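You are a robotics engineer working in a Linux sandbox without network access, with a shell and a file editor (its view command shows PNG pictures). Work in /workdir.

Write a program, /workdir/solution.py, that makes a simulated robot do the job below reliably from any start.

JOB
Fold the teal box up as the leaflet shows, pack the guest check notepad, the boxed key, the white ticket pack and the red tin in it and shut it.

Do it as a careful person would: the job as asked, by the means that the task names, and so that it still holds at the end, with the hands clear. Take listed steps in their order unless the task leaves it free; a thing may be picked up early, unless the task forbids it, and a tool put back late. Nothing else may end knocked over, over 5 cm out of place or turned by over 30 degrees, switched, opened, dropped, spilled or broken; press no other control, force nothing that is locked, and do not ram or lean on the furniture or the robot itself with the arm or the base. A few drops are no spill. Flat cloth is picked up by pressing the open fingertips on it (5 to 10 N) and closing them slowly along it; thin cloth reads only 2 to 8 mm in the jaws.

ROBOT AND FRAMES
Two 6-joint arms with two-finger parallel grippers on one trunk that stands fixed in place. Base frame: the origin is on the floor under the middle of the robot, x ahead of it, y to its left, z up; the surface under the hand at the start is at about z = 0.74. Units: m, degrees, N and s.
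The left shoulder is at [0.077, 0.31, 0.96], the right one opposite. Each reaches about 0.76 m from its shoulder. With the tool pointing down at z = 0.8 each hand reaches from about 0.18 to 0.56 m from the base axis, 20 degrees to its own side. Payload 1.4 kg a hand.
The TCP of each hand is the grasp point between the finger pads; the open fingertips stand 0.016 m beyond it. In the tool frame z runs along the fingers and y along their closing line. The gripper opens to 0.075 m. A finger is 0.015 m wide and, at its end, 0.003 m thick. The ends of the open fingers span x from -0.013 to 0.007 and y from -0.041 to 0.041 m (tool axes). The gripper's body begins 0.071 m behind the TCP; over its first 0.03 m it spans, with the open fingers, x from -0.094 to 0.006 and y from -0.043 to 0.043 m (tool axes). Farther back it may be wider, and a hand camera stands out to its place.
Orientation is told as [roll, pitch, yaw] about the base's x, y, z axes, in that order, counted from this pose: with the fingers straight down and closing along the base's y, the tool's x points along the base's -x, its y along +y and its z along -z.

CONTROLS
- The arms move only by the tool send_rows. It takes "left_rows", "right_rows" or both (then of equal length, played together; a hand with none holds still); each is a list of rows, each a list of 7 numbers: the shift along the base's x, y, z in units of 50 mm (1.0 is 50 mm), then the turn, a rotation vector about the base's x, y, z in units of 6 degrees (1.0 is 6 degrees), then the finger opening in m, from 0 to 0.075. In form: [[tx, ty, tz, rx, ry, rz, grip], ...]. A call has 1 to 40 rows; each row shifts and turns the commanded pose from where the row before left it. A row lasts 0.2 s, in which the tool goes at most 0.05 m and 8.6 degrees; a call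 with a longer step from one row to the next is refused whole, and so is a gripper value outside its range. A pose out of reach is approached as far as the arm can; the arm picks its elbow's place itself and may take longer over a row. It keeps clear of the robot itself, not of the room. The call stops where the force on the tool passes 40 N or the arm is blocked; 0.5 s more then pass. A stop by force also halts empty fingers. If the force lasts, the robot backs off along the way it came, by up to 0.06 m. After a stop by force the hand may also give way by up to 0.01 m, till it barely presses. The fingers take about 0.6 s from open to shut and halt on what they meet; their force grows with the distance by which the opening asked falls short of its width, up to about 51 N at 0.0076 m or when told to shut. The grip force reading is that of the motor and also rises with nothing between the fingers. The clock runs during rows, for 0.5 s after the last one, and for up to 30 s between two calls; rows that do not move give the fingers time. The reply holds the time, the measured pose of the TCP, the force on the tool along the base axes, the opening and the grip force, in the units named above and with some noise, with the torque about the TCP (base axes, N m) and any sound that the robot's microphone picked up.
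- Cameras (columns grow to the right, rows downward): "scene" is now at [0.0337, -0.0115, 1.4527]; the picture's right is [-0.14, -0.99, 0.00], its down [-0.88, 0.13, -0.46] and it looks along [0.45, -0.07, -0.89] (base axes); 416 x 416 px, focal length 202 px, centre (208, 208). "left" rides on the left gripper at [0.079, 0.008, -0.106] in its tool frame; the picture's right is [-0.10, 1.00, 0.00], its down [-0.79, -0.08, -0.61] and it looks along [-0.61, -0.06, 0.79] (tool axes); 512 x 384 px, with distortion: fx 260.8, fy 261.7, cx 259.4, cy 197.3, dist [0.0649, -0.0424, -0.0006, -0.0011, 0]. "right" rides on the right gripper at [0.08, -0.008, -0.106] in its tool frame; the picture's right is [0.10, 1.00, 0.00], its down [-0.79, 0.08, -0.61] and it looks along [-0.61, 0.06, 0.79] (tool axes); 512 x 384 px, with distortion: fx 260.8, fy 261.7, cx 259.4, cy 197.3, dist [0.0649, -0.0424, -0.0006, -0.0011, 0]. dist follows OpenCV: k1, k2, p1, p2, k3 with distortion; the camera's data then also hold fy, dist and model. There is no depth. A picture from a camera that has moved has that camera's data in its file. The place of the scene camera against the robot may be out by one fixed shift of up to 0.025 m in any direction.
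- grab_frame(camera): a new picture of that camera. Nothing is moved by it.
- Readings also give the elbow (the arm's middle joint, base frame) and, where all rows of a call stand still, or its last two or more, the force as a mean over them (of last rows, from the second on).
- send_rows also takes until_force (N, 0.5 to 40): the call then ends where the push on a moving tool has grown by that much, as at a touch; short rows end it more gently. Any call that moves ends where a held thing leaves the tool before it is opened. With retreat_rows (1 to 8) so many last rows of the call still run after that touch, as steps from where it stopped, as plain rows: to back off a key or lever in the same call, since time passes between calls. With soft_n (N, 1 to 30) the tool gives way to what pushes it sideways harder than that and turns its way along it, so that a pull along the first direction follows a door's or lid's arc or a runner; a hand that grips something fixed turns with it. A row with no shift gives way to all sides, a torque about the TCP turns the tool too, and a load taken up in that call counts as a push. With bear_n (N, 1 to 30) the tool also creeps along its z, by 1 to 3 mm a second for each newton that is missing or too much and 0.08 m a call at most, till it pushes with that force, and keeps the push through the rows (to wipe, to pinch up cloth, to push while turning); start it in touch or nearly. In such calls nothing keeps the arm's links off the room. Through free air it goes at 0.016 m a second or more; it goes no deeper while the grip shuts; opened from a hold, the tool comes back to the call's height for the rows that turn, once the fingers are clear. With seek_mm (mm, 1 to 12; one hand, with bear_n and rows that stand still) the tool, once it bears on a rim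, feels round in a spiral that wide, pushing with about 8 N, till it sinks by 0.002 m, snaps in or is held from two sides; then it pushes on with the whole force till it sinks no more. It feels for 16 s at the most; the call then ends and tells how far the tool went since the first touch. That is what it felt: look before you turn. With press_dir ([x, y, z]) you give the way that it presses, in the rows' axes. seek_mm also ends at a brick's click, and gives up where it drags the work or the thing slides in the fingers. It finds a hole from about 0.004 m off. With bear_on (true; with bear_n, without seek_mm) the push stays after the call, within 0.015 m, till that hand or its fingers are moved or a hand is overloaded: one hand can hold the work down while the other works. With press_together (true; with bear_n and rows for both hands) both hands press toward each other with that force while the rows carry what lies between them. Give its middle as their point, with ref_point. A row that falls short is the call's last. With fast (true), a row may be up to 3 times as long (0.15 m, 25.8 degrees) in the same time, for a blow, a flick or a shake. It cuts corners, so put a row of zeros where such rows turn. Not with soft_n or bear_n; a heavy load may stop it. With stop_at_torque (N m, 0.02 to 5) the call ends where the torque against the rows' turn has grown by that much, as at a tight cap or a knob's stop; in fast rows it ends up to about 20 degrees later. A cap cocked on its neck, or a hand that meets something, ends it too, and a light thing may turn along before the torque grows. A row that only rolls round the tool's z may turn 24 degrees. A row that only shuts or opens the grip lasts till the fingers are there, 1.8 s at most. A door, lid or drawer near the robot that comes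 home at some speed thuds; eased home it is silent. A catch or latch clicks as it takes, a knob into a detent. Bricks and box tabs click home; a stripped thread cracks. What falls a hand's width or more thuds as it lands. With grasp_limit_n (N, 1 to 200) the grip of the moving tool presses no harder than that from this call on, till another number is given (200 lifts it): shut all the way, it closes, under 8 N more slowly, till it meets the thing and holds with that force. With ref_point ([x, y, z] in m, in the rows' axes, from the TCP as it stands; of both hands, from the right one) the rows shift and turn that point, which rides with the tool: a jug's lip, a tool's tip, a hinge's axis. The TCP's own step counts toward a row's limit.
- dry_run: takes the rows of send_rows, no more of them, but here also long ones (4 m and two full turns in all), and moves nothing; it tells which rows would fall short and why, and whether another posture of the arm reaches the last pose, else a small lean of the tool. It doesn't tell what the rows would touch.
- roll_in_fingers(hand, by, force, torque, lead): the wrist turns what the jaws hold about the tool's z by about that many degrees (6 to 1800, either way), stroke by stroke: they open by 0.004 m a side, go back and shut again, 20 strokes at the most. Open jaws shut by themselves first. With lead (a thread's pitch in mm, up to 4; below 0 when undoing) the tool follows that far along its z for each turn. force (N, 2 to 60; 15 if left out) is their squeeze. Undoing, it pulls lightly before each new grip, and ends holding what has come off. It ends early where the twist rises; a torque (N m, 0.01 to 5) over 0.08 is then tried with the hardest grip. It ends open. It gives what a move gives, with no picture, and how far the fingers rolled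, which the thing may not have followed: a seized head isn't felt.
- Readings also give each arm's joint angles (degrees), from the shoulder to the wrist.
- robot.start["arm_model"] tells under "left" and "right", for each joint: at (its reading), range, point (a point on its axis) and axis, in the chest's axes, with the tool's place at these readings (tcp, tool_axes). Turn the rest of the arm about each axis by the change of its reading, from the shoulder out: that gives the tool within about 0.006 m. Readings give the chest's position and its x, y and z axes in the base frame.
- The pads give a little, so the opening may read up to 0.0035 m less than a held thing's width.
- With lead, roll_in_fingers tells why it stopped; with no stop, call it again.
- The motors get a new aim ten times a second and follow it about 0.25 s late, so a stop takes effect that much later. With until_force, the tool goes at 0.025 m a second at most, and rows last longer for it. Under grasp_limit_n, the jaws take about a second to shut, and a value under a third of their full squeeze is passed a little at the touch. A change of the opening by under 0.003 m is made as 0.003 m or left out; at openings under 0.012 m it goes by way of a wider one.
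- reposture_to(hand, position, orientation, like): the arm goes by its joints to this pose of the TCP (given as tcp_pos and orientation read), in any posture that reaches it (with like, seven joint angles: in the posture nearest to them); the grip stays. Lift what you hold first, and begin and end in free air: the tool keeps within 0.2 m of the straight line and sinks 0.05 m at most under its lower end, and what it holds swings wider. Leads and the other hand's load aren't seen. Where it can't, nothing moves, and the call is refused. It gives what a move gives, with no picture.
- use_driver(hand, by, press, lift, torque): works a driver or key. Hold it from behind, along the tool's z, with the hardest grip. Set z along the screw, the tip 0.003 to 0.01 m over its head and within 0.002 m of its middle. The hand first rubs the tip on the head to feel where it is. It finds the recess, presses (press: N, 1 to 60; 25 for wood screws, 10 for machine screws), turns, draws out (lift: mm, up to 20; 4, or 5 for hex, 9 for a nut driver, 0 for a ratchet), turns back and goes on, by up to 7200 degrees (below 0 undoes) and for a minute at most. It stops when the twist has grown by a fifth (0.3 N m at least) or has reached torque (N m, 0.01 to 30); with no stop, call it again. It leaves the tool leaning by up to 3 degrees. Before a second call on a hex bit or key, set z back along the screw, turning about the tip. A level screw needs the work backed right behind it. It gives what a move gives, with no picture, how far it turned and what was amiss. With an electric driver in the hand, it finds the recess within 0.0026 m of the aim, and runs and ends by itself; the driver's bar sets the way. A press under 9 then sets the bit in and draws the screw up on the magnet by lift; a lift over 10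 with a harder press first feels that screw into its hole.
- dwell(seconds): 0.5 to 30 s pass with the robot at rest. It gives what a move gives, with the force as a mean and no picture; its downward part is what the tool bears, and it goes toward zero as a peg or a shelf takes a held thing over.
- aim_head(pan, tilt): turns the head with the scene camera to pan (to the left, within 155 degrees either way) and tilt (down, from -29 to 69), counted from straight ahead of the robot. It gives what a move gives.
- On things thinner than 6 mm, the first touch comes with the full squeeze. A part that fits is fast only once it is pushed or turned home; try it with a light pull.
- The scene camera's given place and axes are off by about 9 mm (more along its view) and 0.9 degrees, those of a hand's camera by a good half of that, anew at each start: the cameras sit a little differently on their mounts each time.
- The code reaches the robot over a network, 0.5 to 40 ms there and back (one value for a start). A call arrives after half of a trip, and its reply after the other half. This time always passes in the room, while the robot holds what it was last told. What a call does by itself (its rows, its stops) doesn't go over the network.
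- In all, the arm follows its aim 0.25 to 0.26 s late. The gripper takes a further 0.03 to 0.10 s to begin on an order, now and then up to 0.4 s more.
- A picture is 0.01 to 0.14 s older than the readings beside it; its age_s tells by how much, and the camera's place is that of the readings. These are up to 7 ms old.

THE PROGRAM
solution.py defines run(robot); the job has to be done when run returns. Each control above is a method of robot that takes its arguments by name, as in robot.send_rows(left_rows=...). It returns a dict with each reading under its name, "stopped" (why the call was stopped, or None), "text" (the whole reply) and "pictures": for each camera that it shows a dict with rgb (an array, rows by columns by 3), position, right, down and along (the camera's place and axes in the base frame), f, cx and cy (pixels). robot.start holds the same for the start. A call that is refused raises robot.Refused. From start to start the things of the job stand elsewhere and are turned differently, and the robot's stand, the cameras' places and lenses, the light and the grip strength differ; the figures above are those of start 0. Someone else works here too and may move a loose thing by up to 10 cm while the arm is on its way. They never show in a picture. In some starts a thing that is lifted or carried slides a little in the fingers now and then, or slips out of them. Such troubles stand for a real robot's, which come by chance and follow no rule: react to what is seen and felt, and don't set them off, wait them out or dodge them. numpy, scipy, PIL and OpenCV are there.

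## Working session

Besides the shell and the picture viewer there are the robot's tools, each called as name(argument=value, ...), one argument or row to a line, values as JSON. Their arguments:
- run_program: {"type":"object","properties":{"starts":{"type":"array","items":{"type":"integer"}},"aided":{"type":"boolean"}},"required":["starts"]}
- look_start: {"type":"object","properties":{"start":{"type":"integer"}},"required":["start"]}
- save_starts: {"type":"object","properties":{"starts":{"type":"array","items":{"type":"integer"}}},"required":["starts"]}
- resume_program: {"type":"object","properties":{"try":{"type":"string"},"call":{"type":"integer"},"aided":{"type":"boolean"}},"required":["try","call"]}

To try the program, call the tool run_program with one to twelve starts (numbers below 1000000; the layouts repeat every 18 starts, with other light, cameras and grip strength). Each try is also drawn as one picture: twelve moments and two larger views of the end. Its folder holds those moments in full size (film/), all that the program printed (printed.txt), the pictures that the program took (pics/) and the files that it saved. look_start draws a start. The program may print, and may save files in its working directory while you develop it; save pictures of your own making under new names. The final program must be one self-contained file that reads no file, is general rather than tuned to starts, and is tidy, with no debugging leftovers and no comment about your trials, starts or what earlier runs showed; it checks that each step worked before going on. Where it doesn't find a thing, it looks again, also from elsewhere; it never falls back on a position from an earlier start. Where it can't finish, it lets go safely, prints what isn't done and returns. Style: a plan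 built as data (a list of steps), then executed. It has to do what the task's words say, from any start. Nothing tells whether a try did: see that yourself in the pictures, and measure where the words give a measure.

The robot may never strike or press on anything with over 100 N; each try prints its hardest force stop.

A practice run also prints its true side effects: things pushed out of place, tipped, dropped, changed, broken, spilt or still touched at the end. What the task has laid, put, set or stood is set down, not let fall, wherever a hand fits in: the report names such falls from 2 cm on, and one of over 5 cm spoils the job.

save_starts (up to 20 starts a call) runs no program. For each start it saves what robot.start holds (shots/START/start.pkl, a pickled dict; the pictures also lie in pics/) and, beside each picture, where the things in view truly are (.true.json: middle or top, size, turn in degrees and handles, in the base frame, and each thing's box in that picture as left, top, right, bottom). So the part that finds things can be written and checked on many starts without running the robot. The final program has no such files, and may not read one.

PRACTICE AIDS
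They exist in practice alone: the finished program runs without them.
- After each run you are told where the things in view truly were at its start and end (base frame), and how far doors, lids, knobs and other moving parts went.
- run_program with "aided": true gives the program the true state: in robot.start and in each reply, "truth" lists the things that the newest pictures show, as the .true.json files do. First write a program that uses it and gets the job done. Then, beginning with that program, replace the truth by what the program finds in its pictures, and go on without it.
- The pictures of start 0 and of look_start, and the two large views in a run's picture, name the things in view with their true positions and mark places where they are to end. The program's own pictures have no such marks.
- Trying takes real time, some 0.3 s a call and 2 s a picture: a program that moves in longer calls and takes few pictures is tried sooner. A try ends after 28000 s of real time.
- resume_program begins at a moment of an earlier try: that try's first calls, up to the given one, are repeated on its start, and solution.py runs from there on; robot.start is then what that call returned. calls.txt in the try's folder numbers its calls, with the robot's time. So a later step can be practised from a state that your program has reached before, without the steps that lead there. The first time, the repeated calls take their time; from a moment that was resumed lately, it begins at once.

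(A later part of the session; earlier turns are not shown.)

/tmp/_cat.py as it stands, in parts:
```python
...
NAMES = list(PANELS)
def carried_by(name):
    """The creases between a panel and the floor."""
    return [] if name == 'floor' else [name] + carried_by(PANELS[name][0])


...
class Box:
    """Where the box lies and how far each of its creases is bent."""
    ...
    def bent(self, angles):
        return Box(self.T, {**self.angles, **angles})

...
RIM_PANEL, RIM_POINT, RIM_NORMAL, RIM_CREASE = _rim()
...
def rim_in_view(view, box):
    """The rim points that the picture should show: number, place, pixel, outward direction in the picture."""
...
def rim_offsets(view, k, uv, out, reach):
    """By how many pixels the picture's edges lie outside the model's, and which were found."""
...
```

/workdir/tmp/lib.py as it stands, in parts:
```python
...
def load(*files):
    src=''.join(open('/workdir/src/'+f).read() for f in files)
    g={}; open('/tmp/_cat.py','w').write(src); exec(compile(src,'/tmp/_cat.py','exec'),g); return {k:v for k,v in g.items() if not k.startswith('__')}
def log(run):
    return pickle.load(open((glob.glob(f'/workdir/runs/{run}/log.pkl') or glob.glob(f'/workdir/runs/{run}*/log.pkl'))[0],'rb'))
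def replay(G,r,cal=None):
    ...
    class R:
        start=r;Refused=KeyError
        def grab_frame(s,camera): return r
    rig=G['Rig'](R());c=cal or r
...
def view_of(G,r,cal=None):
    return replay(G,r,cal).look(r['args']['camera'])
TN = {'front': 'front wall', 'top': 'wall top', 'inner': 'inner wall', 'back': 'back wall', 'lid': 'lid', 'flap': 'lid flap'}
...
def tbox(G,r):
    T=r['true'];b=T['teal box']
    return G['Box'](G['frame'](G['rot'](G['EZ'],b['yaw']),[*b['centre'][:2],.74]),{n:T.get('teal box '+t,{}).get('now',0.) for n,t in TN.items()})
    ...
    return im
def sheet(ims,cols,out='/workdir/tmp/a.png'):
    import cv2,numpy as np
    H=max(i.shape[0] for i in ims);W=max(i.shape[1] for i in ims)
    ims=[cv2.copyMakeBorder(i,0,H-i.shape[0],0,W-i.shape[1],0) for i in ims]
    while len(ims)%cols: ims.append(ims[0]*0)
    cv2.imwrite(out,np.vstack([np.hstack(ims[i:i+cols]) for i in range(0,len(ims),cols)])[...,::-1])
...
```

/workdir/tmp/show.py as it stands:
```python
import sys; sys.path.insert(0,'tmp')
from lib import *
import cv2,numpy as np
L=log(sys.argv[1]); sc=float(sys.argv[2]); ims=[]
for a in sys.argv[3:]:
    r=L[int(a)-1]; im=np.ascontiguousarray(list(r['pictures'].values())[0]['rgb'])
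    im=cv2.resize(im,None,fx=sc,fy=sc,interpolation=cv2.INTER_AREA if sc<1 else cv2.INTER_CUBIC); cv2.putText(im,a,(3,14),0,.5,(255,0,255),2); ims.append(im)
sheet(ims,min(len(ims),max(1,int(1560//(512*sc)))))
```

```bash
cd /workdir; for s in 20 23 25 27 30 33; do echo == $s; grep -h -A2 "pinned" runs/067_start$s/dev.txt | grep -v "^--\|choose" | cut -c1-190; done
```

```text
== 20
#121    side+ pinned [-42   1  33   1] lean -0.2 gap 74.9 0.1 F [-1  0 13] 0.37 
#124    side+ swept [-37   2 -24  12] lean 38.8 gap 17.3 2.4 F [1 1 8] -0.16 side+:142 front ear+:-9 back ear+:-9 (0.445,-0.253,23)
#178    side- pinned [-38  -1  37   1] lean 1.1 gap 74.4 0.1 F [ 0  2 13] 0.54 
#181    side- swept [-31   3 -17  14] lean 40.3 gap 17.3 2.3 F [ 2  0 11] -0.11 side-:144 front ear-:-14 back ear-:-14 side+:82 (0.427,-0.256,44)
== 23
#143    side- pinned [-43   0  32   0] lean -0.2 gap 75.0 0.0 F [ 2 -1 12] 0.67 
#146    side- swept [-39   3 -26  13] lean 38.5 gap 16.9 2.1 F [1 0 9] -0.04 side-:141 front ear-:-6 back ear-:-6 (0.409,-0.195,-167)
#212    side+ pinned [-40   1  35   2] lean 0.2 gap 75.0 0.0 F [ 0  1 10] 0.50 
#215    side+ swept [-35   3 -21  13] lean 38.8 gap 16.9 1.5 F [ 2  0 12] -0.13 side-:82 side+:142 front ear+:-8 back ear+:-8 (0.409,-0.160,90)
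== 25
#143    side+ pinned [-40   2  35   2] lean 0.1 gap 74.9 0.1 F [ 2  0 14] 0.54 
#146    side+ swept [-35   3 -22  13] lean 39.3 gap 15.6 3.7 F [3 0 9] -0.15 side+:143 front ear+:-10 back ear+:-10 (0.470,-0.279,-23)
#246    side- pinned [-39   0  35   1] lean 0.9 gap 74.6 0.0 F [ 1  1 13] 0.53 
#249    side- swept [-31   2 -19  12] lean 40.0 gap 15.6 3.3 F [ 2  1 11] -0.17 side-:146 front ear-:-20 back ear-:-20 side+:83 (0.442,-0.280,45)
#524    wing- pinned [-33  -1  42   0] lean 0.8 gap 74.9 0.0 F [-1  0 12] 0.44 
#527    wing- swept [-29   1 -16  12] lean 39.0 gap 16.6 0.1 F [ 3  0 11] 0.01 wing-:145 (0.533,-0.397,40)
#584    wing+ pinned [-36   1  38   1] lean -0.0 gap 74.9 0.0 F [-1  0 12] 0.41 
#587    wing+ swept [-34   1 -21  12] lean 38.2 gap 17.2 0.0 F [ 2  0 11] -0.07 wing-:86 wing+:144 (0.538,-0.395,39)
== 27
#93    side- pinned [-39   1  36   1] lean 0.5 gap 74.9 0.2 F [ 2 -2 12] 0.55 
#94   ! stop ['overbend', 'fold_panel', 'fold_side'] stopped in row 10 (right hand): the held thing left the tool; the commanded pose is now the measured one []
#98    side- swept [-29   2 -16  14] lean 40.9 gap 17.3 0.1 F [ 0  0 11] -0.07 side-:123 (0.486,-0.324,39)
#166    side+ pinned [-43   0  32   0] lean 0.1 gap 74.5 0.0 F [ 1  1 12] 0.49 
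#169    side+ swept [-39   1 -26  12] lean 38.5 gap 17.0 3.3 F [2 0 7] -0.12 side-:71 side+:146 front ear+:-10 back ear+:-10 (0.448,-0.324,21)
== 30
#125    side+ pinned [-41  -1  34  -1] lean 0.0 gap 74.7 0.1 F [-2  0 10] 0.38 
#126   ! stop ['overbend', 'fold_panel', 'fold_side'] stopped in row 10 (right hand): the held thing left the tool; the commanded pose is now the measured one []
#130    side+ swept [-38   1 -25  11] lean 38.1 gap 16.9 0.1 F [ 1 -1 10] -0.01 side+:125 (0.326,-0.274,-12)
#213    side- pinned [-37  -1  37   1] lean 1.0 gap 74.8 0.0 F [-1  0 10] 0.37 
#216    side- swept [-29   1 -16  12] lean 40.4 gap 17.3 1.0 F [ 3  1 11] -0.08 side-:140 front ear-:-5 back ear-:-5 side+:72 (0.401,-0.299,18)
== 33
#108    side+ pinned [-41   1  33   1] lean 0.1 gap 74.4 0.1 F [-1 -1 11] 0.39 
#111    side+ swept [-36   1 -24  11] lean 38.4 gap 15.9 2.9 F [ 3 -1 10] -0.15 side+:144 front ear+:-13 back ear+:-13 (0.384,-0.180,-19)
#167    side- pinned [-37   0  37   1] lean 1.1 gap 74.6 0.0 F [ 1  0 11] 0.53 
#170    side- swept [-30   2 -18  12] lean 40.4 gap 15.6 3.2 F [ 2 -1 10] -0.14 side-:145 back ear-:-15 side+:84 (0.405,-0.200,-25)
```

```bash
cd /workdir; cat > tmp/sw.py <<'E'
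import sys; sys.path.insert(0,'/workdir/tmp')
from lib import *
import numpy as np
for run in sys.argv[1:]:
    L=log(run); prev=None
    for k,r in enumerate(L):
        if r.get('control')=='grab_frame' and r.get('true'):
            T=r['true']
            if 'overbend' in r['stack'] and prev:
                a,b=prev['teal box'],T['teal box']; y=np.radians(a['yaw']); d=np.subtract(b['centre'],a['centre'])
                print(run,k+1,'moved',(np.array([d[0]*np.cos(y)+d[1]*np.sin(y),-d[0]*np.sin(y)+d[1]*np.cos(y),d[2]])*1000).round(1),round(b['yaw']-a['yaw'],1),{n:round(T['teal box '+t]['now']) for n,t in TN.items() if abs(T['teal box '+t]['now']-prev['teal box '+t]['now'])>1.5})
            prev=T
E
python3 tmp/sw.py 067_start{20,23,25,27,30,33}; python3 tmp/show.py 067_start27 1 98 169; cp tmp/a.png tmp/b.png
```

```text
067_start20 124 moved [-0.6  1.3  0. ] 0.0 {'side+': 142, 'front ear+': -9, 'back ear+': -9}
067_start20 181 moved [-2.1 -0.8  0. ] 0.0 {'side-': 144, 'front ear-': -14, 'back ear-': -14}
067_start23 146 moved [1.2 0.7 0. ] 0.0 {'side-': 141, 'front ear-': -6, 'back ear-': -6}
067_start23 215 moved [ 0. -0.  0.] 0.0 {'side+': 142, 'front ear+': -8, 'back ear+': -8}
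067_start25 146 moved [-0.9 -0.4  0. ] 0.0 {'side+': 143, 'front ear+': -10, 'back ear+': -10}
067_start25 249 moved [-2.1 -0.7  0. ] 0.0 {'side-': 146, 'front ear-': -20, 'back ear-': -20}
067_start25 527 moved [-2.  -0.9  0. ] 0.0 {'wing-': 145}
067_start25 587 moved [ 2.2 -0.4  0. ] 0.0 {'wing+': 144}
067_start27 98 moved [8.6 4.8 0. ] 2.0 {'side-': 123}
067_start27 169 moved [-3.5 -0.8  0. ] 0.0 {'side+': 146, 'front ear+': -10, 'back ear+': -10}
067_start30 130 moved [-15.6   2.6   0. ] -2.0 {'side+': 125}
067_start30 216 moved [-2.2 -0.3  0. ] -1.0 {'side-': 140, 'front ear-': -5, 'back ear-': -5}
067_start33 111 moved [-5.7  1.3  0. ] -1.0 {'side+': 144, 'front ear+': -13, 'back ear+': -13}
067_start33 170 moved [-3.6  0.5  0. ] 0.0 {'side-': 145, 'back ear-': -15}
```

View /workdir/tmp/b.png

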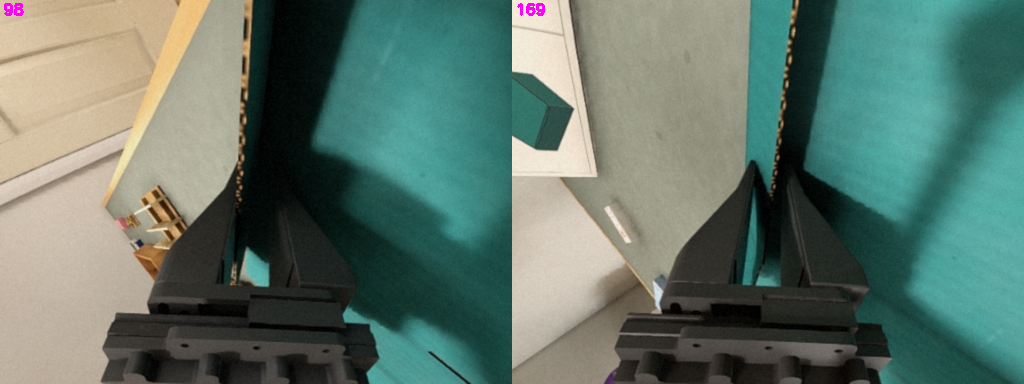

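```bash
cd /workdir; cat src/fit.py src/cam.py; cat tmp/lib2.py
```

```text
def _rim():
    """Points along the outlines of the panels: panel, place, outward normal, and whether it is a crease."""
    rows = []
    for k, (name, (_, _, _, outline)) in enumerate(PANELS.items()):
        for a, b in zip(outline, np.roll(outline, -1, 0)):
            count = int(np.linalg.norm(b - a) / .005)
            normal = unit([b[1] - a[1], a[0] - b[0]])
            normal *= np.sign(np.dot(a - outline.mean(0), normal))
            for p in a + np.outer((np.arange(count) + .5) / max(count, 1), b - a):
                beyond = [n for n in NAMES if depth_inside(PANELS[n][3], p + normal * .0005) > 0]
                if not beyond or beyond[0] == PANELS[name][0]:
                    rows.append((k, [*p, 0], [*normal, 0], bool(beyond)))
    return [np.array(column) for column in zip(*rows)]


RIM_PANEL, RIM_POINT, RIM_NORMAL, RIM_CREASE = _rim()
RIM_MOVED = np.array([[n in carried_by(name) for n in NAMES[1:]] for name in NAMES])[RIM_PANEL]


def rim_points(box, names=NAMES, above=-1.0):
    """Where the rims of these panels are, as far as they are higher over the table than that."""
    F = np.array([box.frames[n] for n in NAMES])[RIM_PANEL]
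    P = np.einsum('nij,nj->ni', F[:, :3, :3], RIM_POINT) + F[:, :3, 3]
    return P[np.isin(RIM_PANEL, [NAMES.index(n) for n in names]) & (P[:, 2] > TABLE + above)]


def rim_in_view(view, box):
    """The rim points that the picture should show: number, place, pixel, outward direction in the picture."""
    F = np.array([box.frames[n] for n in NAMES])[RIM_PANEL]
    eye, up = view.T[:3, 3], F[:, :3, 2]
    face = np.sign(((eye - F[:, :3, 3]) * up).sum(1))[:, None]
    P = np.einsum('nij,nj->ni', F[:, :3, :3], RIM_POINT) + F[:, :3, 3] + up * (1 + face) * CARD / 2
    N = np.einsum('nij,nj->ni', F[:, :3, :3], RIM_NORMAL)
    uv = view.project(P)
    level = np.array([0] + [abs(box.angles[n]) < 12 for n in NAMES[1:]], bool)[RIM_PANEL]
    k = np.flatnonzero((sample(view.free, uv[None])[0] > 0) & (~RIM_CREASE | (level & (face[:, 0] > 0))))
    k = k[~box.hides(eye, P[k])]
    P, N, up, face, uv = P[k], N[k], up[k], face[k], uv[k]
    along = view.project(P + .001 * np.cross(N, up)) - uv
    out = np.column_stack([-along[:, 1], along[:, 0]]) / (np.linalg.norm(along, axis=1)[:, None] + 1e-9)
    cut_shows = ((eye - P) * N).sum(1)[:, None] > 0
    out *= np.sign(((view.project(P + .001 * (N - .5 * cut_shows * face * up)) - uv) * out).sum(1))[:, None]
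    return k, P, uv, out


def profiles(image, uv, out, steps):
    """The picture along short lines across an edge, averaged a little along it."""
    S = uv[:, None] + out[:, None] * steps[:, None]
    along = np.column_stack([-out[:, 1], out[:, 0]])[:, None]
    return np.mean([sample(image, S + k * along).astype(np.float32) for k in (-1.2, 0, 1.2)], 0)


def peaks(response, steps, reach):
    """For each line the offset of its best peak near the middle, and the peak's height."""
    inner = response[:, 1:-1]
    is_peak = (inner >= response[:, :-2]) & (inner >= response[:, 2:]) & (abs(steps[1:-1]) <= reach)
    j = (np.minimum(inner, 4) * is_peak * np.exp(-(steps[1:-1] / reach) ** 2)).argmax(1) + 1
    n = np.arange(len(j))
    a, b, c = response[n, j - 1], response[n, j], response[n, j + 1]
    return steps[j] + .5 * np.clip(.5 * (a - c) / (a - 2 * b + c - 1e-9), -.5, .5), b * is_peak[n, j - 1]


def rim_offsets(view, k, uv, out, reach):
    """By how many pixels the picture's edges lie outside the model's, and which were found."""
    steps = np.arange(-reach - 4, reach + 4.1, .5)
    teal, light, free = (profiles(image, uv, out, steps) for image in (view.teal, view.light, view.free))
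    cut = -ndimage.gaussian_filter1d(teal, 2, order=1) / .012 * (ndimage.maximum_filter1d(teal, 11) > .22)
    crease = ndimage.gaussian_filter1d(light, 2.5, order=2) / .0012 * (ndimage.minimum_filter1d(teal, 13) > .15)
    response = np.where(RIM_CREASE[k, None], crease * (reach <= 5), cut) * (ndimage.minimum_filter1d(free, 7) > .9)
    offset, height = peaks(response, steps, reach)
    return offset, height > 1


def twist(x):
    return frame(Rot.from_rotvec(x[3:6]).as_matrix(), x[:3])


def untwist(T):
    return np.r_[T[:3, 3], Rot.from_matrix(T[:3, :3]).as_rotvec()]


def rim_slopes(view, box, k, P, uv, out):
    """How the rim points move across their edges with the box's pose and with each crease."""
    G = np.stack([((view.project(P + 1e-4 * e) - uv) * out).sum(1) / 1e-4 for e in np.eye(3)], 1)
    R = box.T[:3, :3]
    bends = [(np.cross(box.frames[n][:3, :3] @ PANELS[n][2], P - apply(box.frames[n], PANELS[n][1])) * G).sum(1) for n in NAMES[1:]]
    return np.hstack([G @ R, np.cross(P - box.T[:3, 3], G) @ R, np.column_stack(bends) * RIM_MOVED[k]])


def fit_box(views, start, pose_sigma, angle_sigma, reaches):
    """Draws the model onto the edges in the pictures. Gives it, the share of its rim that was met, and the information."""
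    sigma = np.r_[pose_sigma[:3], np.radians(pose_sigma[3:]), np.radians([angle_sigma.get(n, .01) for n in NAMES[1:]])]
    x, box, share, info = np.zeros(len(sigma)), start, 0.0, np.zeros((len(sigma),) * 2)
    for reach in reaches:
        slopes, offsets, expected = [], [], 0
        for view in views:
            k, P, uv, out = rim_in_view(view, box)
            if len(k) > 3:
                offset, found = rim_offsets(view, k, uv, out, reach)
                slopes.append(rim_slopes(view, box, k, P, uv, out)[found])
                offsets.append(offset[found])
                expected += np.sum(~RIM_CREASE[k] | found)
        if not slopes:
            return start, 0.0, 0 * info
        J, r, step = np.vstack(slopes), np.concatenate(offsets), 0 * x
        for scale in np.maximum(reach * np.array([.5, .3, .2, .15]), .5):
            weight = 1 / (scale ** 2 + (r - J @ step) ** 2) ** 2 * scale ** 2 / 4
            info = J.T @ (J * weight[:, None])
            step = np.linalg.solve(info + np.diag(sigma ** -2), J.T @ (weight * r) - x / sigma ** 2)
        x += step
        box = Box(start.T @ twist(x), {n: start.angles[n] + d for n, d in zip(NAMES[1:], np.degrees(x[6:]))})
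        share = np.sum(abs(r - J @ step) < 1.2) / max(expected, 40)
    return box, share, info


def place_by_outline(view, box, turns, span, cell=0.004):
    """Lays the box's outline over the teal patch in the picture, as both fall on the table."""
    n, m = int((span + .42) / cell), int(.42 / cell)
    middle, eye = np.array([*box.T[:2, 3], TABLE + CARD]), view.T[:3, 3]
    steps = np.arange(-n, n + 1) * cell
    uv = view.project(grid(frame(None, middle), steps, steps))
    votes = np.clip((sample(view.teal, uv) - .2) * 10, -1, 1) * sample(view.free, uv)
    best = (-np.inf, box)
    for turn in turns:
        turned = box.at(about(EZ, middle, turn) @ box.T)
        shape = np.zeros((2 * m + 1,) * 2, np.uint8)
        for name in NAMES:
            P = turned.corners(name) - eye
            P = eye + P * (middle[2] - eye[2]) / np.minimum(P[:, 2:], -.02) - middle
            cv2.fillConvexPoly(shape, np.round((P[:, 1::-1] / cell + m) * 8).astype(np.int32), 1, shift=3)
        match = cv2.matchTemplate(votes.astype(np.float32), shape.astype(np.float32), cv2.TM_CCORR)
        i, j = np.unravel_index(match.argmax(), match.shape)
        score = match[i, j] * cell ** 2
        if score > best[0]:
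            best = (score, box.at(shifted(turned.T, np.array([i + m - n, j + m - n, 0]) * cell)))
    return best[1], best[0]


class View:
    """A picture with its lens, the place of its camera and the pixels that the arms leave free."""

    def __init__(self, pic):
        self.rgb = np.ascontiguousarray(pic['rgb'])
        self.f = np.array([pic['f'], pic.get('fy') or pic['f']], float)
        self.c = np.array([pic['cx'], pic['cy']], float) - 0.5
        self.dist = np.zeros(5) if pic.get('dist') is None else np.array(pic['dist'], float)
        R = np.column_stack([pic['right'], pic['down'], pic['along']])
        self.T = frame(Rot.from_matrix(R).as_matrix(), pic['position'])
        self.free = np.zeros(self.rgb.shape[:2], np.uint8)
        self.free[2:-2, 2:-2] = 1
        self.smooth = cv2.GaussianBlur(self.rgb.astype(np.float32), (0, 0), 0.7)
        r, g, b = np.moveaxis(self.smooth, 2, 0)
        self.teal = (g + b - 2 * r) / (r + g + b + 20)
        self.light = np.log(g + 10)

    def pixels(self, P):
        """Pixels of points given in the camera's own axes."""
        z = np.maximum(P[..., 2], 1e-3)
        x, y = np.clip(P[..., 0] / z, -30, 30), np.clip(P[..., 1] / z, -30, 30)
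        k1, k2, p1, p2, k3 = self.dist
        r2 = np.minimum(x * x + y * y, 2.0)
        g = 1 + r2 * (k1 + r2 * (k2 + r2 * k3))
        u = np.stack([x * g + 2 * p1 * x * y + p2 * (r2 + 2 * x * x), y * g + p1 * (r2 + 2 * y * y) + 2 * p2 * x * y], -1)
        return np.where(P[..., 2:] > 1e-3, u * self.f + self.c, -1e4)

    def project(self, pts):
        return self.pixels(apply(inv(self.T), pts))

    def covered(self, parts, margin):
        """The pixels that convex bodies cover."""
        mask = np.zeros_like(self.free)
        for part in parts:
            P = apply(inv(self.T), part)
            near, far = P[P[:, 2] <= .02], P[P[:, 2] > .02]
            if len(far):
                cuts = [a + (b - a) * (.02 - a[2]) / (b[2] - a[2]) for a in near for b in far]
                hull = cv2.convexHull(self.pixels(np.vstack([far, *cuts])).astype(np.int32))
                cv2.fillConvexPoly(mask, hull, 1)
                cv2.polylines(mask, [hull], True, 1, 2 * margin)
        return mask


def sample(image, uv):
    uv = uv.astype(np.float32)
    return cv2.remap(image, uv[..., 0], uv[..., 1], cv2.INTER_LINEAR)


def grid(T, xs, ys):
    """Points of a frame's plane: rows along its x, columns along its y."""
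    X, Y = np.meshgrid(xs, ys, indexing='ij')
    return apply(T, np.stack([X, Y, 0 * X], -1))
import sys,os; sys.path.insert(0,'/workdir/tmp')
from lib import *
import numpy as np
os.chdir('/tmp'); G=load(*CORE,'dev.py'); os.chdir('/workdir'); globals().update(G)
g=G['Job'].__init__.__globals__; g['OUT']=sys.stdout
def job_at(run,n,L=None):
    r=(L or log(run))[n-1]
    class R:
        start=r;Refused=KeyError
        def grab_frame(s,camera): return r
    job=Job(R()); restore(job,r['after']); return job
def worth_map(job,*needs,yaws=range(-30,61,15)):
    origin=inv(job.box.T); needs=[[w for w in n if w.room>0] for n in needs]
    xs=np.arange(.28,.56,.02); ys=np.arange(-.46,-.15,.04)
    print('     '+' | '.join(f'yaw {y:<4d}'.ljust(3*len(ys)-1) for y in yaws))
    for x in xs[::-1]:
        row=[]
        for yaw in yaws:
            P=np.array([level(x,y,yaw) for y in ys]); m=np.min([np.max([job.merit(w,P@origin) for w in n],0) for n in needs],0)
            row.append(' '.join(' .' if v<-50 else f'{max(v,-9):2.0f}' for v in m))
        print(f'{x:.2f} '+' | '.join(row))
```

```bash
cd /workdir; grep -h "see .*side" runs/067_start{27,30}/dev.txt | cut -c1-170 | head -40; python3 tmp/show.py 067_start27 1.5 102 103; cp tmp/a.png tmp/b.png
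```

```text
#72   see right (0.478,-0.337,37) shares [0.76, 0.75] err [ 1 -1  0] side-:13>19/16
#89   see right (0.481,-0.333,37) shares [0.77, 0.69, 0.69] err [0 0 0] side-:71>67/65
#103   see right (0.487,-0.323,39) shares [0.75, 0.75] err [-2  1  0] side-:90>92/73
#106   see right (0.491,-0.323,39) shares [0.71] err [ 2 -1  1] side-:90>89/73
#114   see right (0.456,-0.320,20) shares [0.71] err [0 0 0] side-:90>90/73
#117   see right (0.456,-0.318,20) shares [0.77] err [1 1 0] side-:90>90/73
#131   see right (0.463,-0.315,21) shares [0.76] err [1 1 0] side-:90>90/72
#145   see right (0.459,-0.315,21) shares [0.77, 0.79] err [2 1 0] side-:90>89/72 side+:13>11/12
#162   see right (0.451,-0.321,21) shares [0.77, 0.71, 0.68] err [0 1 0] side-:90>90/71 side+:71>65/66
#174   see right (0.447,-0.323,21) shares [0.83, 0.78] err [-1  1  0] side-:90>90/71 side+:90>85/86
#177   see right (0.449,-0.325,21) shares [0.7] err [ 1 -1  1] side-:90>91/71
#191   see right (0.450,-0.325,22) shares [0.67] err [3 0 0] inner:0>0/7 side-:90>91/71
#205   see right (0.450,-0.323,22) shares [0.68, 0.68] err [ 1 -1  0] inner:13>14/18 side-:90>90/71
#221   see right (0.444,-0.311,22) shares [0.7, 0.67] err [ 2 -1  0] inner:42>47/46 side-:90>91/71
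#224   see right (0.443,-0.310,22) shares [0.73] err [1 0 0] side-:90>89/71
#233   see right (0.453,-0.342,-5) shares [0.73] err [0 0 0] side-:90>90/64
#236   see right (0.452,-0.342,-5) shares [0.76] err [0 0 0] side-:90>87/64
#242   see (0.452,-0.342,-6) shares [0.76] err [-1  0  0] side-:90>90/56
#245   see right (0.452,-0.342,-6) shares [0.74] err [-1  0  0] side-:90>89/56
#251   see (0.452,-0.342,-6) shares [0.75] err [-1  0  0] side-:90>90/56
#254   see right (0.450,-0.342,-6) shares [0.75] err [-3  0  0] side-:90>89/56
#260   see (0.453,-0.342,-6) shares [0.73] err [0 0 0] side-:90>90/56
#263   see right (0.452,-0.342,-5) shares [0.72] err [-1  0  0] side-:90>89/56
#90   see right (0.347,-0.280,-9) shares [0.83] err [1 1 1] side+:0>0/11
#104   see right (0.347,-0.280,-8) shares [0.85, 0.85] err [0 1 0] side+:13>16/16
#121   see right (0.340,-0.278,-9) shares [0.82, 0.75, 0.77] err [0 0 0] side+:71>65/65
#135   see right (0.325,-0.274,-11) shares [0.81, 0.83] err [0 0 1] side+:90>76/73
#151   see (0.326,-0.274,-11) shares [0.8] err [1 1 1] side+:90>88/73
#154   see right (0.326,-0.275,-10) shares [0.71] err [2 0 1] side+:90>89/73
#161   see right (0.405,-0.301,19) shares [0.72] err [2 0 1] side+:90>89/73
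#164   see right (0.403,-0.301,19) shares [0.74] err [0 1 0] side+:90>89/73
#178   see right (0.399,-0.303,19) shares [0.74] err [0 2 0] side-:0>0/8 side+:90>88/73
#192   see right (0.399,-0.303,19) shares [0.76, 0.76] err [0 1 0] side-:13>13/14 side+:90>88/72
#209   see right (0.402,-0.298,19) shares [0.71, 0.71, 0.6] err [-1  1  0] side-:71>65/65 side+:90>89/72
#221   see right (0.402,-0.298,19) shares [0.7, 0.7] err [0 1 1] side-:90>82/83 side+:90>88/72
#224   see right (0.406,-0.298,20) shares [0.65] err [4 0 1] side-:90>90/83 side+:90>88/72
#238   see right (0.408,-0.301,20) shares [0.66] err [4 0 1] side-:90>89/83 side+:90>87/72
#252   see right (0.408,-0.301,20) shares [0.67, 0.65] err [4 0 1] inner:13>9/12 side-:90>89/82 side+:90>87/72
#268   see right (0.402,-0.284,21) shares [0.65, 0.64] err [5 0 1] inner:42>44/46 side-:90>90/82 side+:90>88/72
#274   see right (0.399,-0.285,20) shares [0.55] err [2 0 1] side-:90>84/82 side+:90>88/72
```

View /workdir/tmp/b.png

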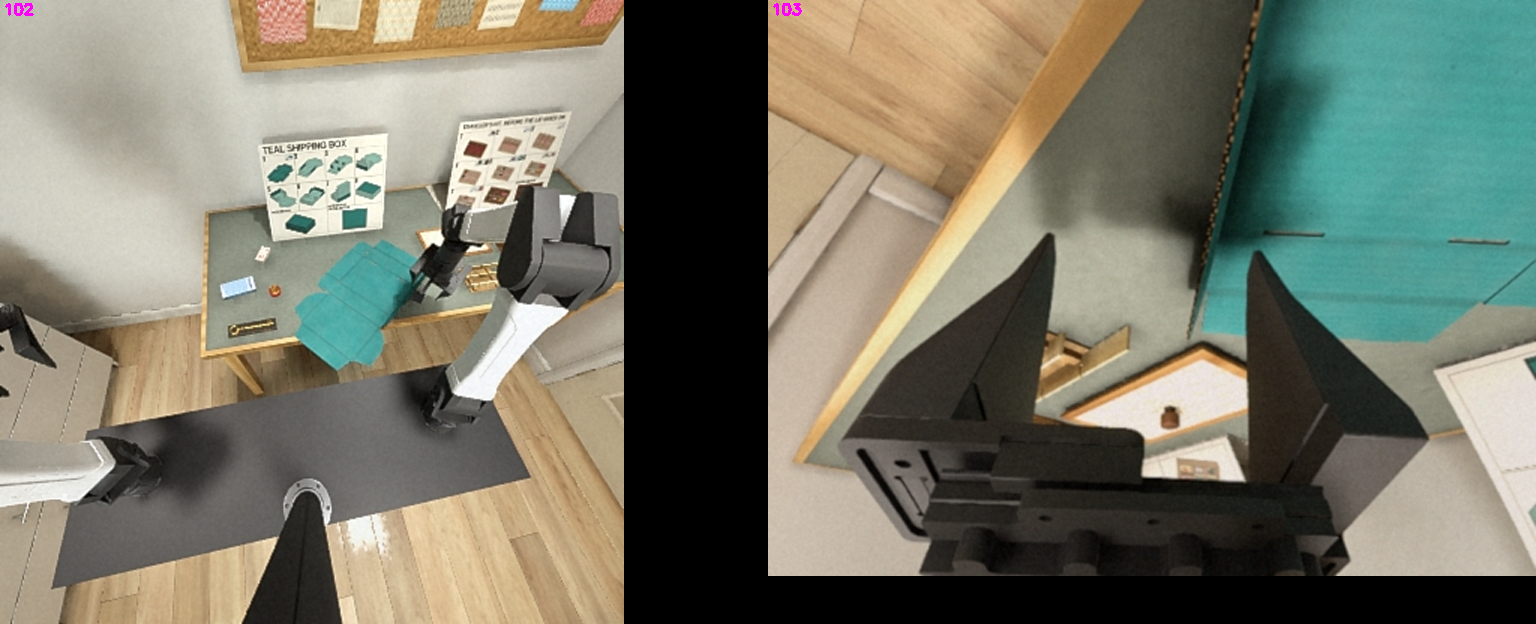

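```bash
cd /workdir; cat > tmp/g1.py <<'E'
from lib2 import *
import pickle
# collects observe views with truth
out=[]
for run in sys.argv[1:]:
    L=log(run); k=0
    for k,r in enumerate(L):
        if r.get('control')=='grab_frame' and 'observe' in r['stack'] and r['args']['camera']=='scene' and r.get('true'):
            recs=[r]+([L[k+1]] if k+1<len(L) and L[k+1].get('control')=='grab_frame' and 'observe' in L[k+1]['stack'] and L[k+1]['args']['camera']!='scene' else [])
            a=recs[-1].get('after'); b=L[k-1].get('after')
            if not a or not b or not b['box']: continue
            out.append(dict(run=run,n=k+len(recs),recs=[{x:y for x,y in q.items() if x!='after'} for q in recs],after={x:a[x] for x in('box','doubts','shift','step')},before={x:b[x] for x in('box','doubts')},stack=[s for s in r['stack'] if s not in('look','observe','<listcomp>')]))
pickle.dump(out,open('/workdir/tmp/obs.pkl','wb')); print(len(out))
E
cd tmp; python3 g1.py 067_start{20,23,25,27,30,33} 059_start0; ls -la obs.pkl; nproc
cat > g2.py <<'E'
from lib2 import *
import pickle, multiprocessing as mp
O=pickle.load(open('/workdir/tmp/obs.pkl','rb'))
def evidence(views,box,names,reach=2.5):
    tot=0
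    for v in views:
        k,P,uv,out=rim_in_view(v,box)
        m=np.isin(RIM_PANEL[k],names)&~RIM_CREASE[k]
        if m.sum()>0:
            o,f=rim_offsets(v,k[m],uv[m],out[m],reach)
            tot+=np.sum(f*np.exp(-(o/reach)**2)-.3)
    return tot
def scan(views,box,name,angles):
    names=[i for i,n in enumerate(NAMES) if name in carried_by(n)]
    return np.array([evidence(views,box.bent({name:a}),names) for a in angles])
def one(o):
    loose=set().union(*o['before']['doubts'])
    if len(loose)!=1 or len(o['recs'])<2: return
    name=loose.pop()
    views=[view_of(G,r) for r in o['recs']]; t=tbox(G,o['recs'][-1]); box=Box(*o['after']['box'])
    A=np.arange(0,112,2.)
    s=[ndimage.gaussian_filter1d(scan([v],box,name,A),.7) for v in views]; S=s[0]+s[1]
    far=abs(A-A[S.argmax()])>10
    return o['run'][-2:],o['n'],name,round(t.angles[name]),'scene',A[s[0].argmax()],round(s[0].max()),'hand',A[s[1].argmax()],round(s[1].max()),'both',A[S.argmax()],round(S.max()),round(S[far].max()),'!!' if abs(A[S.argmax()]-t.angles[name])>7 else ''
with mp.Pool(8) as p:
    R=[r for r in p.map(one,O) if r]
for r in R:
    if r[-1] or r[2].startswith('side') and r[3]>60: print(*r)
for kind in('side','wing','flap','inner','ear','back'):
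    e=np.array([r[11]-r[3] for r in R if kind in r[2] and (kind!='back' or r[2]=='back')]); 
    if len(e): print(kind,len(e),e.mean().round(1),np.abs(e).mean().round(1),np.abs(e).max())
E
time python3 g2.py
```

```text
253
-rw-r--r-- 1 agent agent 262171431 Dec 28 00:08 obs.pkl
2
20 117 side+ 65 scene 70.0 12 hand 64.0 7 both 64.0 19 -4 
20 129 side+ 83 scene 88.0 21 hand 82.0 19 both 82.0 38 14 
20 174 side- 65 scene 68.0 21 hand 62.0 11 both 64.0 29 0 
20 186 side- 86 scene 86.0 6 hand 84.0 16 both 84.0 22 -1 
20 231 inner 12 scene 0.0 23 hand 4.0 12 both 4.0 35 20 !!
20 309 front ear- 82 scene 2.0 9 hand 0.0 2 both 0.0 11 4 !!
23 122 side- 12 scene 0.0 13 hand 16.0 30 both 4.0 35 31 !!
23 139 side- 65 scene 64.0 19 hand 56.0 0 both 58.0 17 1 !!
23 151 side- 84 scene 90.0 31 hand 80.0 1 both 80.0 25 15 
23 208 side+ 65 scene 68.0 19 hand 62.0 15 both 62.0 32 -1 
23 220 side+ 84 scene 84.0 11 hand 82.0 0 both 82.0 10 -1 
23 368 front ear- 83 scene 78.0 6 hand 0.0 3 both 0.0 5 5 !!
25 122 side+ 8 scene 6.0 24 hand 102.0 -8 both 18.0 6 6 !!
25 139 side+ 65 scene 14.0 31 hand 62.0 13 both 62.0 41 14 
25 151 side+ 85 scene 92.0 48 hand 82.0 4 both 90.0 45 28 
25 240 side- 65 scene 68.0 17 hand 66.0 18 both 66.0 35 -10 
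25 254 side- 87 scene 86.0 11 hand 88.0 16 both 88.0 24 -5 
25 532 wing- 86 scene 84.0 4 hand 78.0 9 both 78.0 13 -8 !!
25 660 back 27 scene 10.0 36 hand 0.0 0 both 10.0 36 15 !!
25 667 back 27 scene 10.0 35 hand 100.0 1 both 10.0 35 17 !!
25 674 back 27 scene 10.0 36 hand 0.0 0 both 10.0 36 17 !!
25 681 back 27 scene 10.0 35 hand 0.0 0 both 10.0 35 15 !!
27 89 side- 65 scene 68.0 11 hand 68.0 11 both 68.0 22 -14 
27 103 side- 73 scene 74.0 11 hand 106.0 5 both 76.0 10 3 
27 162 side+ 66 scene 64.0 17 hand 64.0 4 both 64.0 21 -2 
27 174 side+ 86 scene 88.0 16 hand 86.0 19 both 86.0 35 6 
27 205 inner 18 scene 8.0 9 hand 12.0 22 both 10.0 31 15 !!
30 121 side+ 65 scene 68.0 32 hand 66.0 7 both 66.0 39 10 
30 135 side+ 73 scene 76.0 50 hand 74.0 8 both 74.0 57 29 
30 209 side- 65 scene 66.0 16 hand 66.0 14 both 66.0 30 -18 
30 221 side- 83 scene 76.0 3 hand 82.0 14 both 82.0 11 -6 
33 104 side+ 65 scene 6.0 28 hand 64.0 11 both 64.0 36 10 
33 116 side+ 86 scene 92.0 46 hand 84.0 18 both 86.0 58 30 
33 163 side- 65 scene 64.0 8 hand 66.0 12 both 66.0 16 -7 
33 175 side- 86 scene 82.0 25 hand 110.0 -7 both 84.0 15 -3 
33 192 inner 10 scene 2.0 13 hand 20.0 19 both 20.0 30 17 !!
33 285 front ear- 82 scene 0.0 7 hand 0.0 3 both 0.0 10 7 !!
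side 36 -0.3 2.2 10.0
wing 8 -1.0 1.5 8.0
flap 3 0.7 0.7 1.0
inner 12 -1.2 4.2 10.0
ear 20 -13.4 13.8 83.0
back 4 -17.0 17.0 17.0
real	0m16.463s
user	0m30.800s
sys	0m0.773s
```

```bash
cd /workdir; cat src/pack.py
```

```text
# Where the things go: two on the floor of the box, the small ones on top of them.
SLOTS = {NOTEPAD: (0, .033, CARD), KEY: (0, -.025, CARD), TICKETS: (0, -.025, CARD + THICK), TIN: (0, .033, CARD + THICK)}


def top_points(name):
    length, width = SIZES[name]
    return block(np.linspace(-.5, .5, int(length / .01) + 2) * length, np.linspace(-.5, .5, 4) * width, (THICK,))


def inside(box, T):
    x, y, _ = apply(inv(box.T), T[:3, 3])
    return box.angles['front'] > 80 and abs(x) < HX and abs(y) < HY


def stowed(box, name, T):
    """Whether a thing lies in the tray and leaves room for the wings and the flap."""
    x, y, _ = apply(inv(box.T) @ T, top_points(name)).T
    return inside(box, T) and abs(x).max() < .092 and -.061 < y.min() and y.max() < HY + .004


def search(job, name, view, middle, span):
    """The best match for a thing near a point, on the table and in the tray, and its score."""
    table, mat, box = job.rig.table, job.mats[view.camera], job.box

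    def in_tray(points):
        return (abs(apply(inv(box.T), points)[..., :2]) < (HX - .012, HY - .012)).all(-1) & (box.angles['front'] > 80)

    def off_table(points):
        return 9 * ((table.inset(points) < -.005) | (points[..., 0] > .78) | in_tray(points)) + .4 * table.read(table.clutter, points)

    finds = [find_thing(view, mat, box, name, np.array([*middle[:2], TABLE]), span, off_table)]
    if box.angles['front'] > 80:
        finds.append(find_thing(view, mat, box, name, box.T[:3, 3] + SLOTS[name][2] * EZ, HX, lambda points: 9 * ~in_tray(points) - .25))
    note('spot', job, name, view, finds)
    return max(finds, key=lambda find: find[1])


def spot(job, name, hand):
    """Looks for a thing from the hand over it. Notes where it is, and tells whether it was seen."""
    T, score = search(job, name, job.rig.look(hand), job.things[name][:3, 3], .12)
    if score > .7:
        job.things[name] = T
    return score > .7


def overviews(rig):
    """Pictures of the whole table: from the head, then from the hands."""
    for pan, tilt in HEAD_POSES:
        rig.aim_head(pan, tilt)
        yield rig.look('scene')
    for hand, y in (('left', .15), ('right', -.2)):
        for x, lean in ((.36, 0), (.46, 25)):
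            rig.travel({hand: frame(leaning(hand, (x, y), lean, 0, 0), (x, y, 1.0))}, grip={hand: OPEN}, rest=2)
            yield rig.look(hand)
        rig.park(hand)


def locate(job, name):
    """Finds a thing anywhere on the table, looking from one place after the other till it is sure."""
    job.rig.park(*HANDS)
    finds = []
    for view in overviews(job.rig):
        finds.append(search(job, name, view, (.48, -.08), .42))
        if finds[-1][1] > 1.05:
            break
    job.rig.park(*HANDS)
    job.rig.aim_head(*HEAD_POSES[0])
    T, score = max(finds, key=lambda find: find[1])
    if score < .8:
        raise Failed(f'the {name} was not found')
    job.things[name] = T


def grip_ways(name, hand):
    """The ways to take a thing across its width, in its own frame."""
    spare = max(SIZES[name][0] / 2 - .022, 0)
    for slant, along, spin in itertools.product(range(-30, 31, 10), {0, -spare / 2, spare / 2}, range(0, 360, 30 if name == TIN else 180)):
        G = tip_pose(rot(EZ, spin) @ rot(EY, -slant) @ DOWN, [along, 0, .002 + .007 * np.sin(np.radians(abs(slant)))])
        yield Way(slant, hand, [G, shifted(G, .06 * EZ)], abs(slant) / 5 + 200 * abs(along))


def drag_ways(job, name, shift):
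    """The ways to hook the shut fingers over a thing's far edge, or to set them on its top, and draw it along."""
    start, points = job.things[name], around(job, name)
    half = np.min(np.array(SIZES[name]) / 2 / (abs(unit(shift) @ start[:3, :2]) + 1e-6))
    for hand, beyond, lean, spin in itertools.product(HANDS, (.006, -.004, -.012), (10, 30, 42, 49, 55), (90, -90, 0)):
        point = start[:3, 3] - unit(shift) * ((SIZES[name][0] / 2 if name == TIN else half) + beyond) + (THICK - .004 * (beyond > 0)) * EZ
        T = tip_pose(leaning(hand, point, lean, 0, spin), point)
        poses = [T, shifted(T, .04 * EZ), shifted(T, shift)]
        yield Way(None, hand, poses, lean / 20 - 400 * beyond, clear_of(points, poses, 0))


def around(job, name):
    """Points of the box and of the other things."""
    return np.vstack([rim_points(job.box, above=.008)] + [apply(T, top_points(n)) for n, T in job.things.items() if n != name])


def open_spots(job, name, box_places, margin):
    """Places on the table for a thing that keep off the other things and off the box at all these places."""
    table = job.rig.table
    spots = np.array([level(x, y, yaw) for x in np.arange(table.front + .04, .62, .025)
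                      for y in np.arange(-.16, table.left - .03, .025) for yaw in range(0, 360, 30)])
    points = apply_all(spots, top_points(name))
    taken = table.distance([job.box.at(T).corners(n) for T in box_places for n in NAMES] + [footprint(n, T) for n, T in job.things.items() if n != name])
    return spots[(table.read(taken, points).min(1) > margin) & (table.inset(points).min(1) > .015) & (table.clearance(points).min(1) > .02)]


def plan_carry(job, name, goals, worths):
    """The best way to carry a thing to one of the goals, and that goal; or None."""
    start, points, width = job.things[name], around(job, name), SIZES[name][1]
    options = []
    for way in (way for hand in HANDS for way in grip_ways(name, hand) if len(goals)):
        first = job.merit(way, start[None])[0]
        if first > -50 and clear_of(points, start @ way.poses, opening(name)) > 0:
            merits = np.minimum(job.merit(way, goals), first) + worths
            options += [(merits[k], way, goals[k]) for k in np.argsort(-merits)[:6] if merits[k] > -50]
    for merit, way, goal in sorted(options, key=lambda option: -option[0]):
        if clear_of(points, [shifted(goal @ way.poses[0], z * EZ) for z in (0, .03, .06)], width + .006) > -4:
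            note('carry', job, name, merit, way, goal)
            return way, goal


def opening(name):
    return min(SIZES[name][1] + .024, OPEN)


def fly(job, hand, T, **options):
    """Takes a hand to a pose, as low as the box lets it."""
    rims = rim_points(job.box)
    track = np.array(job.rig.route(hand, T, TABLE + .07))[:, :2, 3]
    near = np.linalg.norm(rims[:, None, :2] - track, axis=2).min(1) < .13
    job.rig.travel({hand: T}, height=rims[near, 2].max(initial=TABLE + .025) + .05, rest=2, **options)


def approach(job, name, hand, T, gap):
    """Brings the hand over a thing and looks again. Gives how the thing lies against where it was thought to lie, or None
    if it has gone. Where the head has twice seen it and the hand twice has not, the head is believed."""
    rig, before = job.rig, job.things[name]
    rig.park(*(other for other in HANDS if other != hand))
    fly(job, hand, T, grip={hand: gap})
    if not spot(job, name, hand):
        again = np.linalg.norm(job.missed.get(name, np.inf) - before[:3, 3]) < .015
        job.missed[name] = before[:3, 3]
        return (np.zeros(3), 0) if again else None
    change, job.things[name] = inv(before) @ job.things[name], before
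    turn = 0 if name == TIN else (yaw_of(change) + 90) % 180 - 90
    if np.linalg.norm(change[:2, 3]) < .04 and abs(turn) < 15:
        return change[:3, 3], turn


def lower(job, hand, T, beyond):
    job.rig.move({hand: [shifted(T, .015 * EZ)]}, step=.025)
    job.rig.move({hand: [shifted(T, -beyond * EZ)]}, step=.006, rest=2)


def set_down(job, name, way, goal):
    rig, hand, T = job.rig, way.hand, goal @ way.poses[0]
    fly(job, hand, shifted(T, .06 * EZ))
    if rig.gap(hand) < SIZES[name][1] - .006:
        return False
    lower(job, hand, T, .006)
    rig.move({}, grip={hand: min(rig.gap(hand) + .009, OPEN)}, rest=1)
    job.things[name] = goal
    rig.move({hand: [shifted(T, z * EZ) for z in (.02, .09)]}, step=.03, rest=2)
    return spot(job, name, hand)


def carry(job, name, way, goal):
    """Picks a thing up and sets it down at the goal. Tells whether it is known where the thing lies afterwards."""
    rig, hand, width = job.rig, way.hand, SIZES[name][1]
    seen = approach(job, name, hand, job.things[name] @ way.poses[1], opening(name))
    if seen is None:
        return False
    (shift, turn), ahead = seen, unit(way.poses[0][:3, 0] * (1, 1, 0))
    doubtful = np.clip(np.dot(shift, ahead), *np.array([-.001, .001]) * abs(way.how))
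    start = job.things[name] = job.things[name] @ frame(rot(EZ, turn), shift - doubtful * ahead)
    T = start @ way.poses[0]
    rig.move({hand: [shifted(T, .05 * EZ)]})
    lower(job, hand, T, .002)
    rig.move({}, grip={hand: 0}, grasp_limit_n=25, rest=2)
    if abs(rig.gap(hand) - width + .001) > .005:
        rig.move({}, grip={hand: opening(name)}, rest=1)
        return False
    try:
        return set_down(job, name, way, goal)
    except Failed:
        if abs(rig.gap(hand) - width + .001) < .005:
            set_down(job, name, way, start)
        raise


def drag(job, name):
    """Draws a thing that no hand can grip to where one can."""
    rig, table, start = job.rig, job.rig.table, job.things[name]
    taken = table.distance([job.box.corners(n) for n in NAMES] + [footprint(n, T) for n, T in job.things.items() if n != name])
    goals = np.array([shifted(start, [*polar(far, bearing), 0]) for far in (.03, .06, .09, .12, .16) for bearing in range(0, 360, 15)])
    swept = np.concatenate([apply_all(start + share * (goals - start), top_points(name)) for share in (.33, .66, 1)], axis=1)
    room = np.minimum(table.read(taken, swept).min(1), table.clearance(swept[:, -len(top_points(name)):]).min(1))
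    worths = np.max([job.merit(way, goals) for hand in HANDS for way in grip_ways(name, hand)], 0) + 300 * np.minimum(room, .025)
    worths -= 20 * np.linalg.norm((goals - start)[:, :2, 3], axis=1) + 100 * (table.inset(goals[:, :3, 3]) < .04)
    shift = (goals[worths.argmax()] - start)[:3, 3]
    way = job.best(drag_ways(job, name, shift), f'the {name}')
    seen = approach(job, name, way.hand, way.poses[1], .03)
    if seen is not None:
        T = shifted(way.poses[0], start[:3, :3] @ seen[0] / 2)
        rig.move({}, grip={way.hand: 0}, grasp_limit_n=25)
        lower(job, way.hand, T, .002)
        path = [shifted(T, share * (shift + .01 * unit(shift))) for share in np.linspace(0, 1, 6)]
        rig.move({way.hand: [loaded(way.hand, P, 2 * unit(shift) - 5 * EZ) for P in path]}, step=.012, rest=2)
        rig.move({way.hand: [shifted(rig.pose(way.hand), z * EZ - .004 * unit(shift)) for z in (.005, .07)]})
    return False


def shift_thing(job, name, *choices):
    """Carries a thing to the first choice of (goals, their worths) that can be reached, or else draws it nearer."""
    plan = next(filter(None, (plan_carry(job, name, *choice()) for choice in choices)), None)
    if not (carry(job, name, *plan) if plan else drag(job, name)):
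        locate(job, name)


def clear_away(job, box_places):
    """Sets aside the things that lie on the box or too near it at any of these places."""
    table = job.rig.table
    swept = table.distance([job.box.at(T).corners(n) for T in box_places for n in NAMES])

    def in_the_way(name):
        return name in job.loose_things() and table.read(swept, apply(job.things[name], top_points(name))).min() < .004

    def aside():
        spots = open_spots(job, name, [job.box.T, *box_places], .018)
        return spots, 60 * np.minimum(table.read(swept, spots[:, :3, 3]), .12) - 10 * np.linalg.norm((spots - job.things[name])[:, :2, 3], axis=1)

    for name in filter(in_the_way, SLOTS):
        locate(job, name)
        for _ in range(4):
            if in_the_way(name):
                shift_thing(job, name, aside)
        job.rig.park(*HANDS)
        job.observe()


def slots(box, name):
    return np.array([box.T @ frame(rot(EZ, turn), SLOTS[name]) for turn in range(0, 360, 30 if name == TIN else 180)])


def pack_ways(box, name):
    return [Way(way, 'right', slot @ way.poses, way.cost) for slot in slots(box, name) for way in grip_ways(name, 'right') if way.cost < 3]


def pack(job, name):
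    """Puts a thing in the box, by way of a place between the arms if the hand that reaches it does not reach the box."""
    def home():
        return slots(job.box, name), 0

    def between():
        spots = open_spots(job, name, [job.box.T], .035)
        spots = spots[spots[:, 1, 3] < .13]
        ways = {way.how for way in pack_ways(job.box, name) if job.merit(way)[0] > 0}
        onward = np.max([np.full(len(spots), -99)] + [job.merit(way, spots) for way in ways], 0)
        tall = rim_points(job.box, above=.03)
        return spots, onward + 100 * np.minimum(np.linalg.norm(spots[:, None, :2, 3] - tall[:, :2], axis=2).min(1), .15)

    locate(job, name)
    job.observe()
    for _ in range(8):
        if stowed(job.box, name, job.things[name]):
            return
        shift_thing(job, name, home, between)
    raise Failed(f'the {name} did not get into the box')
```

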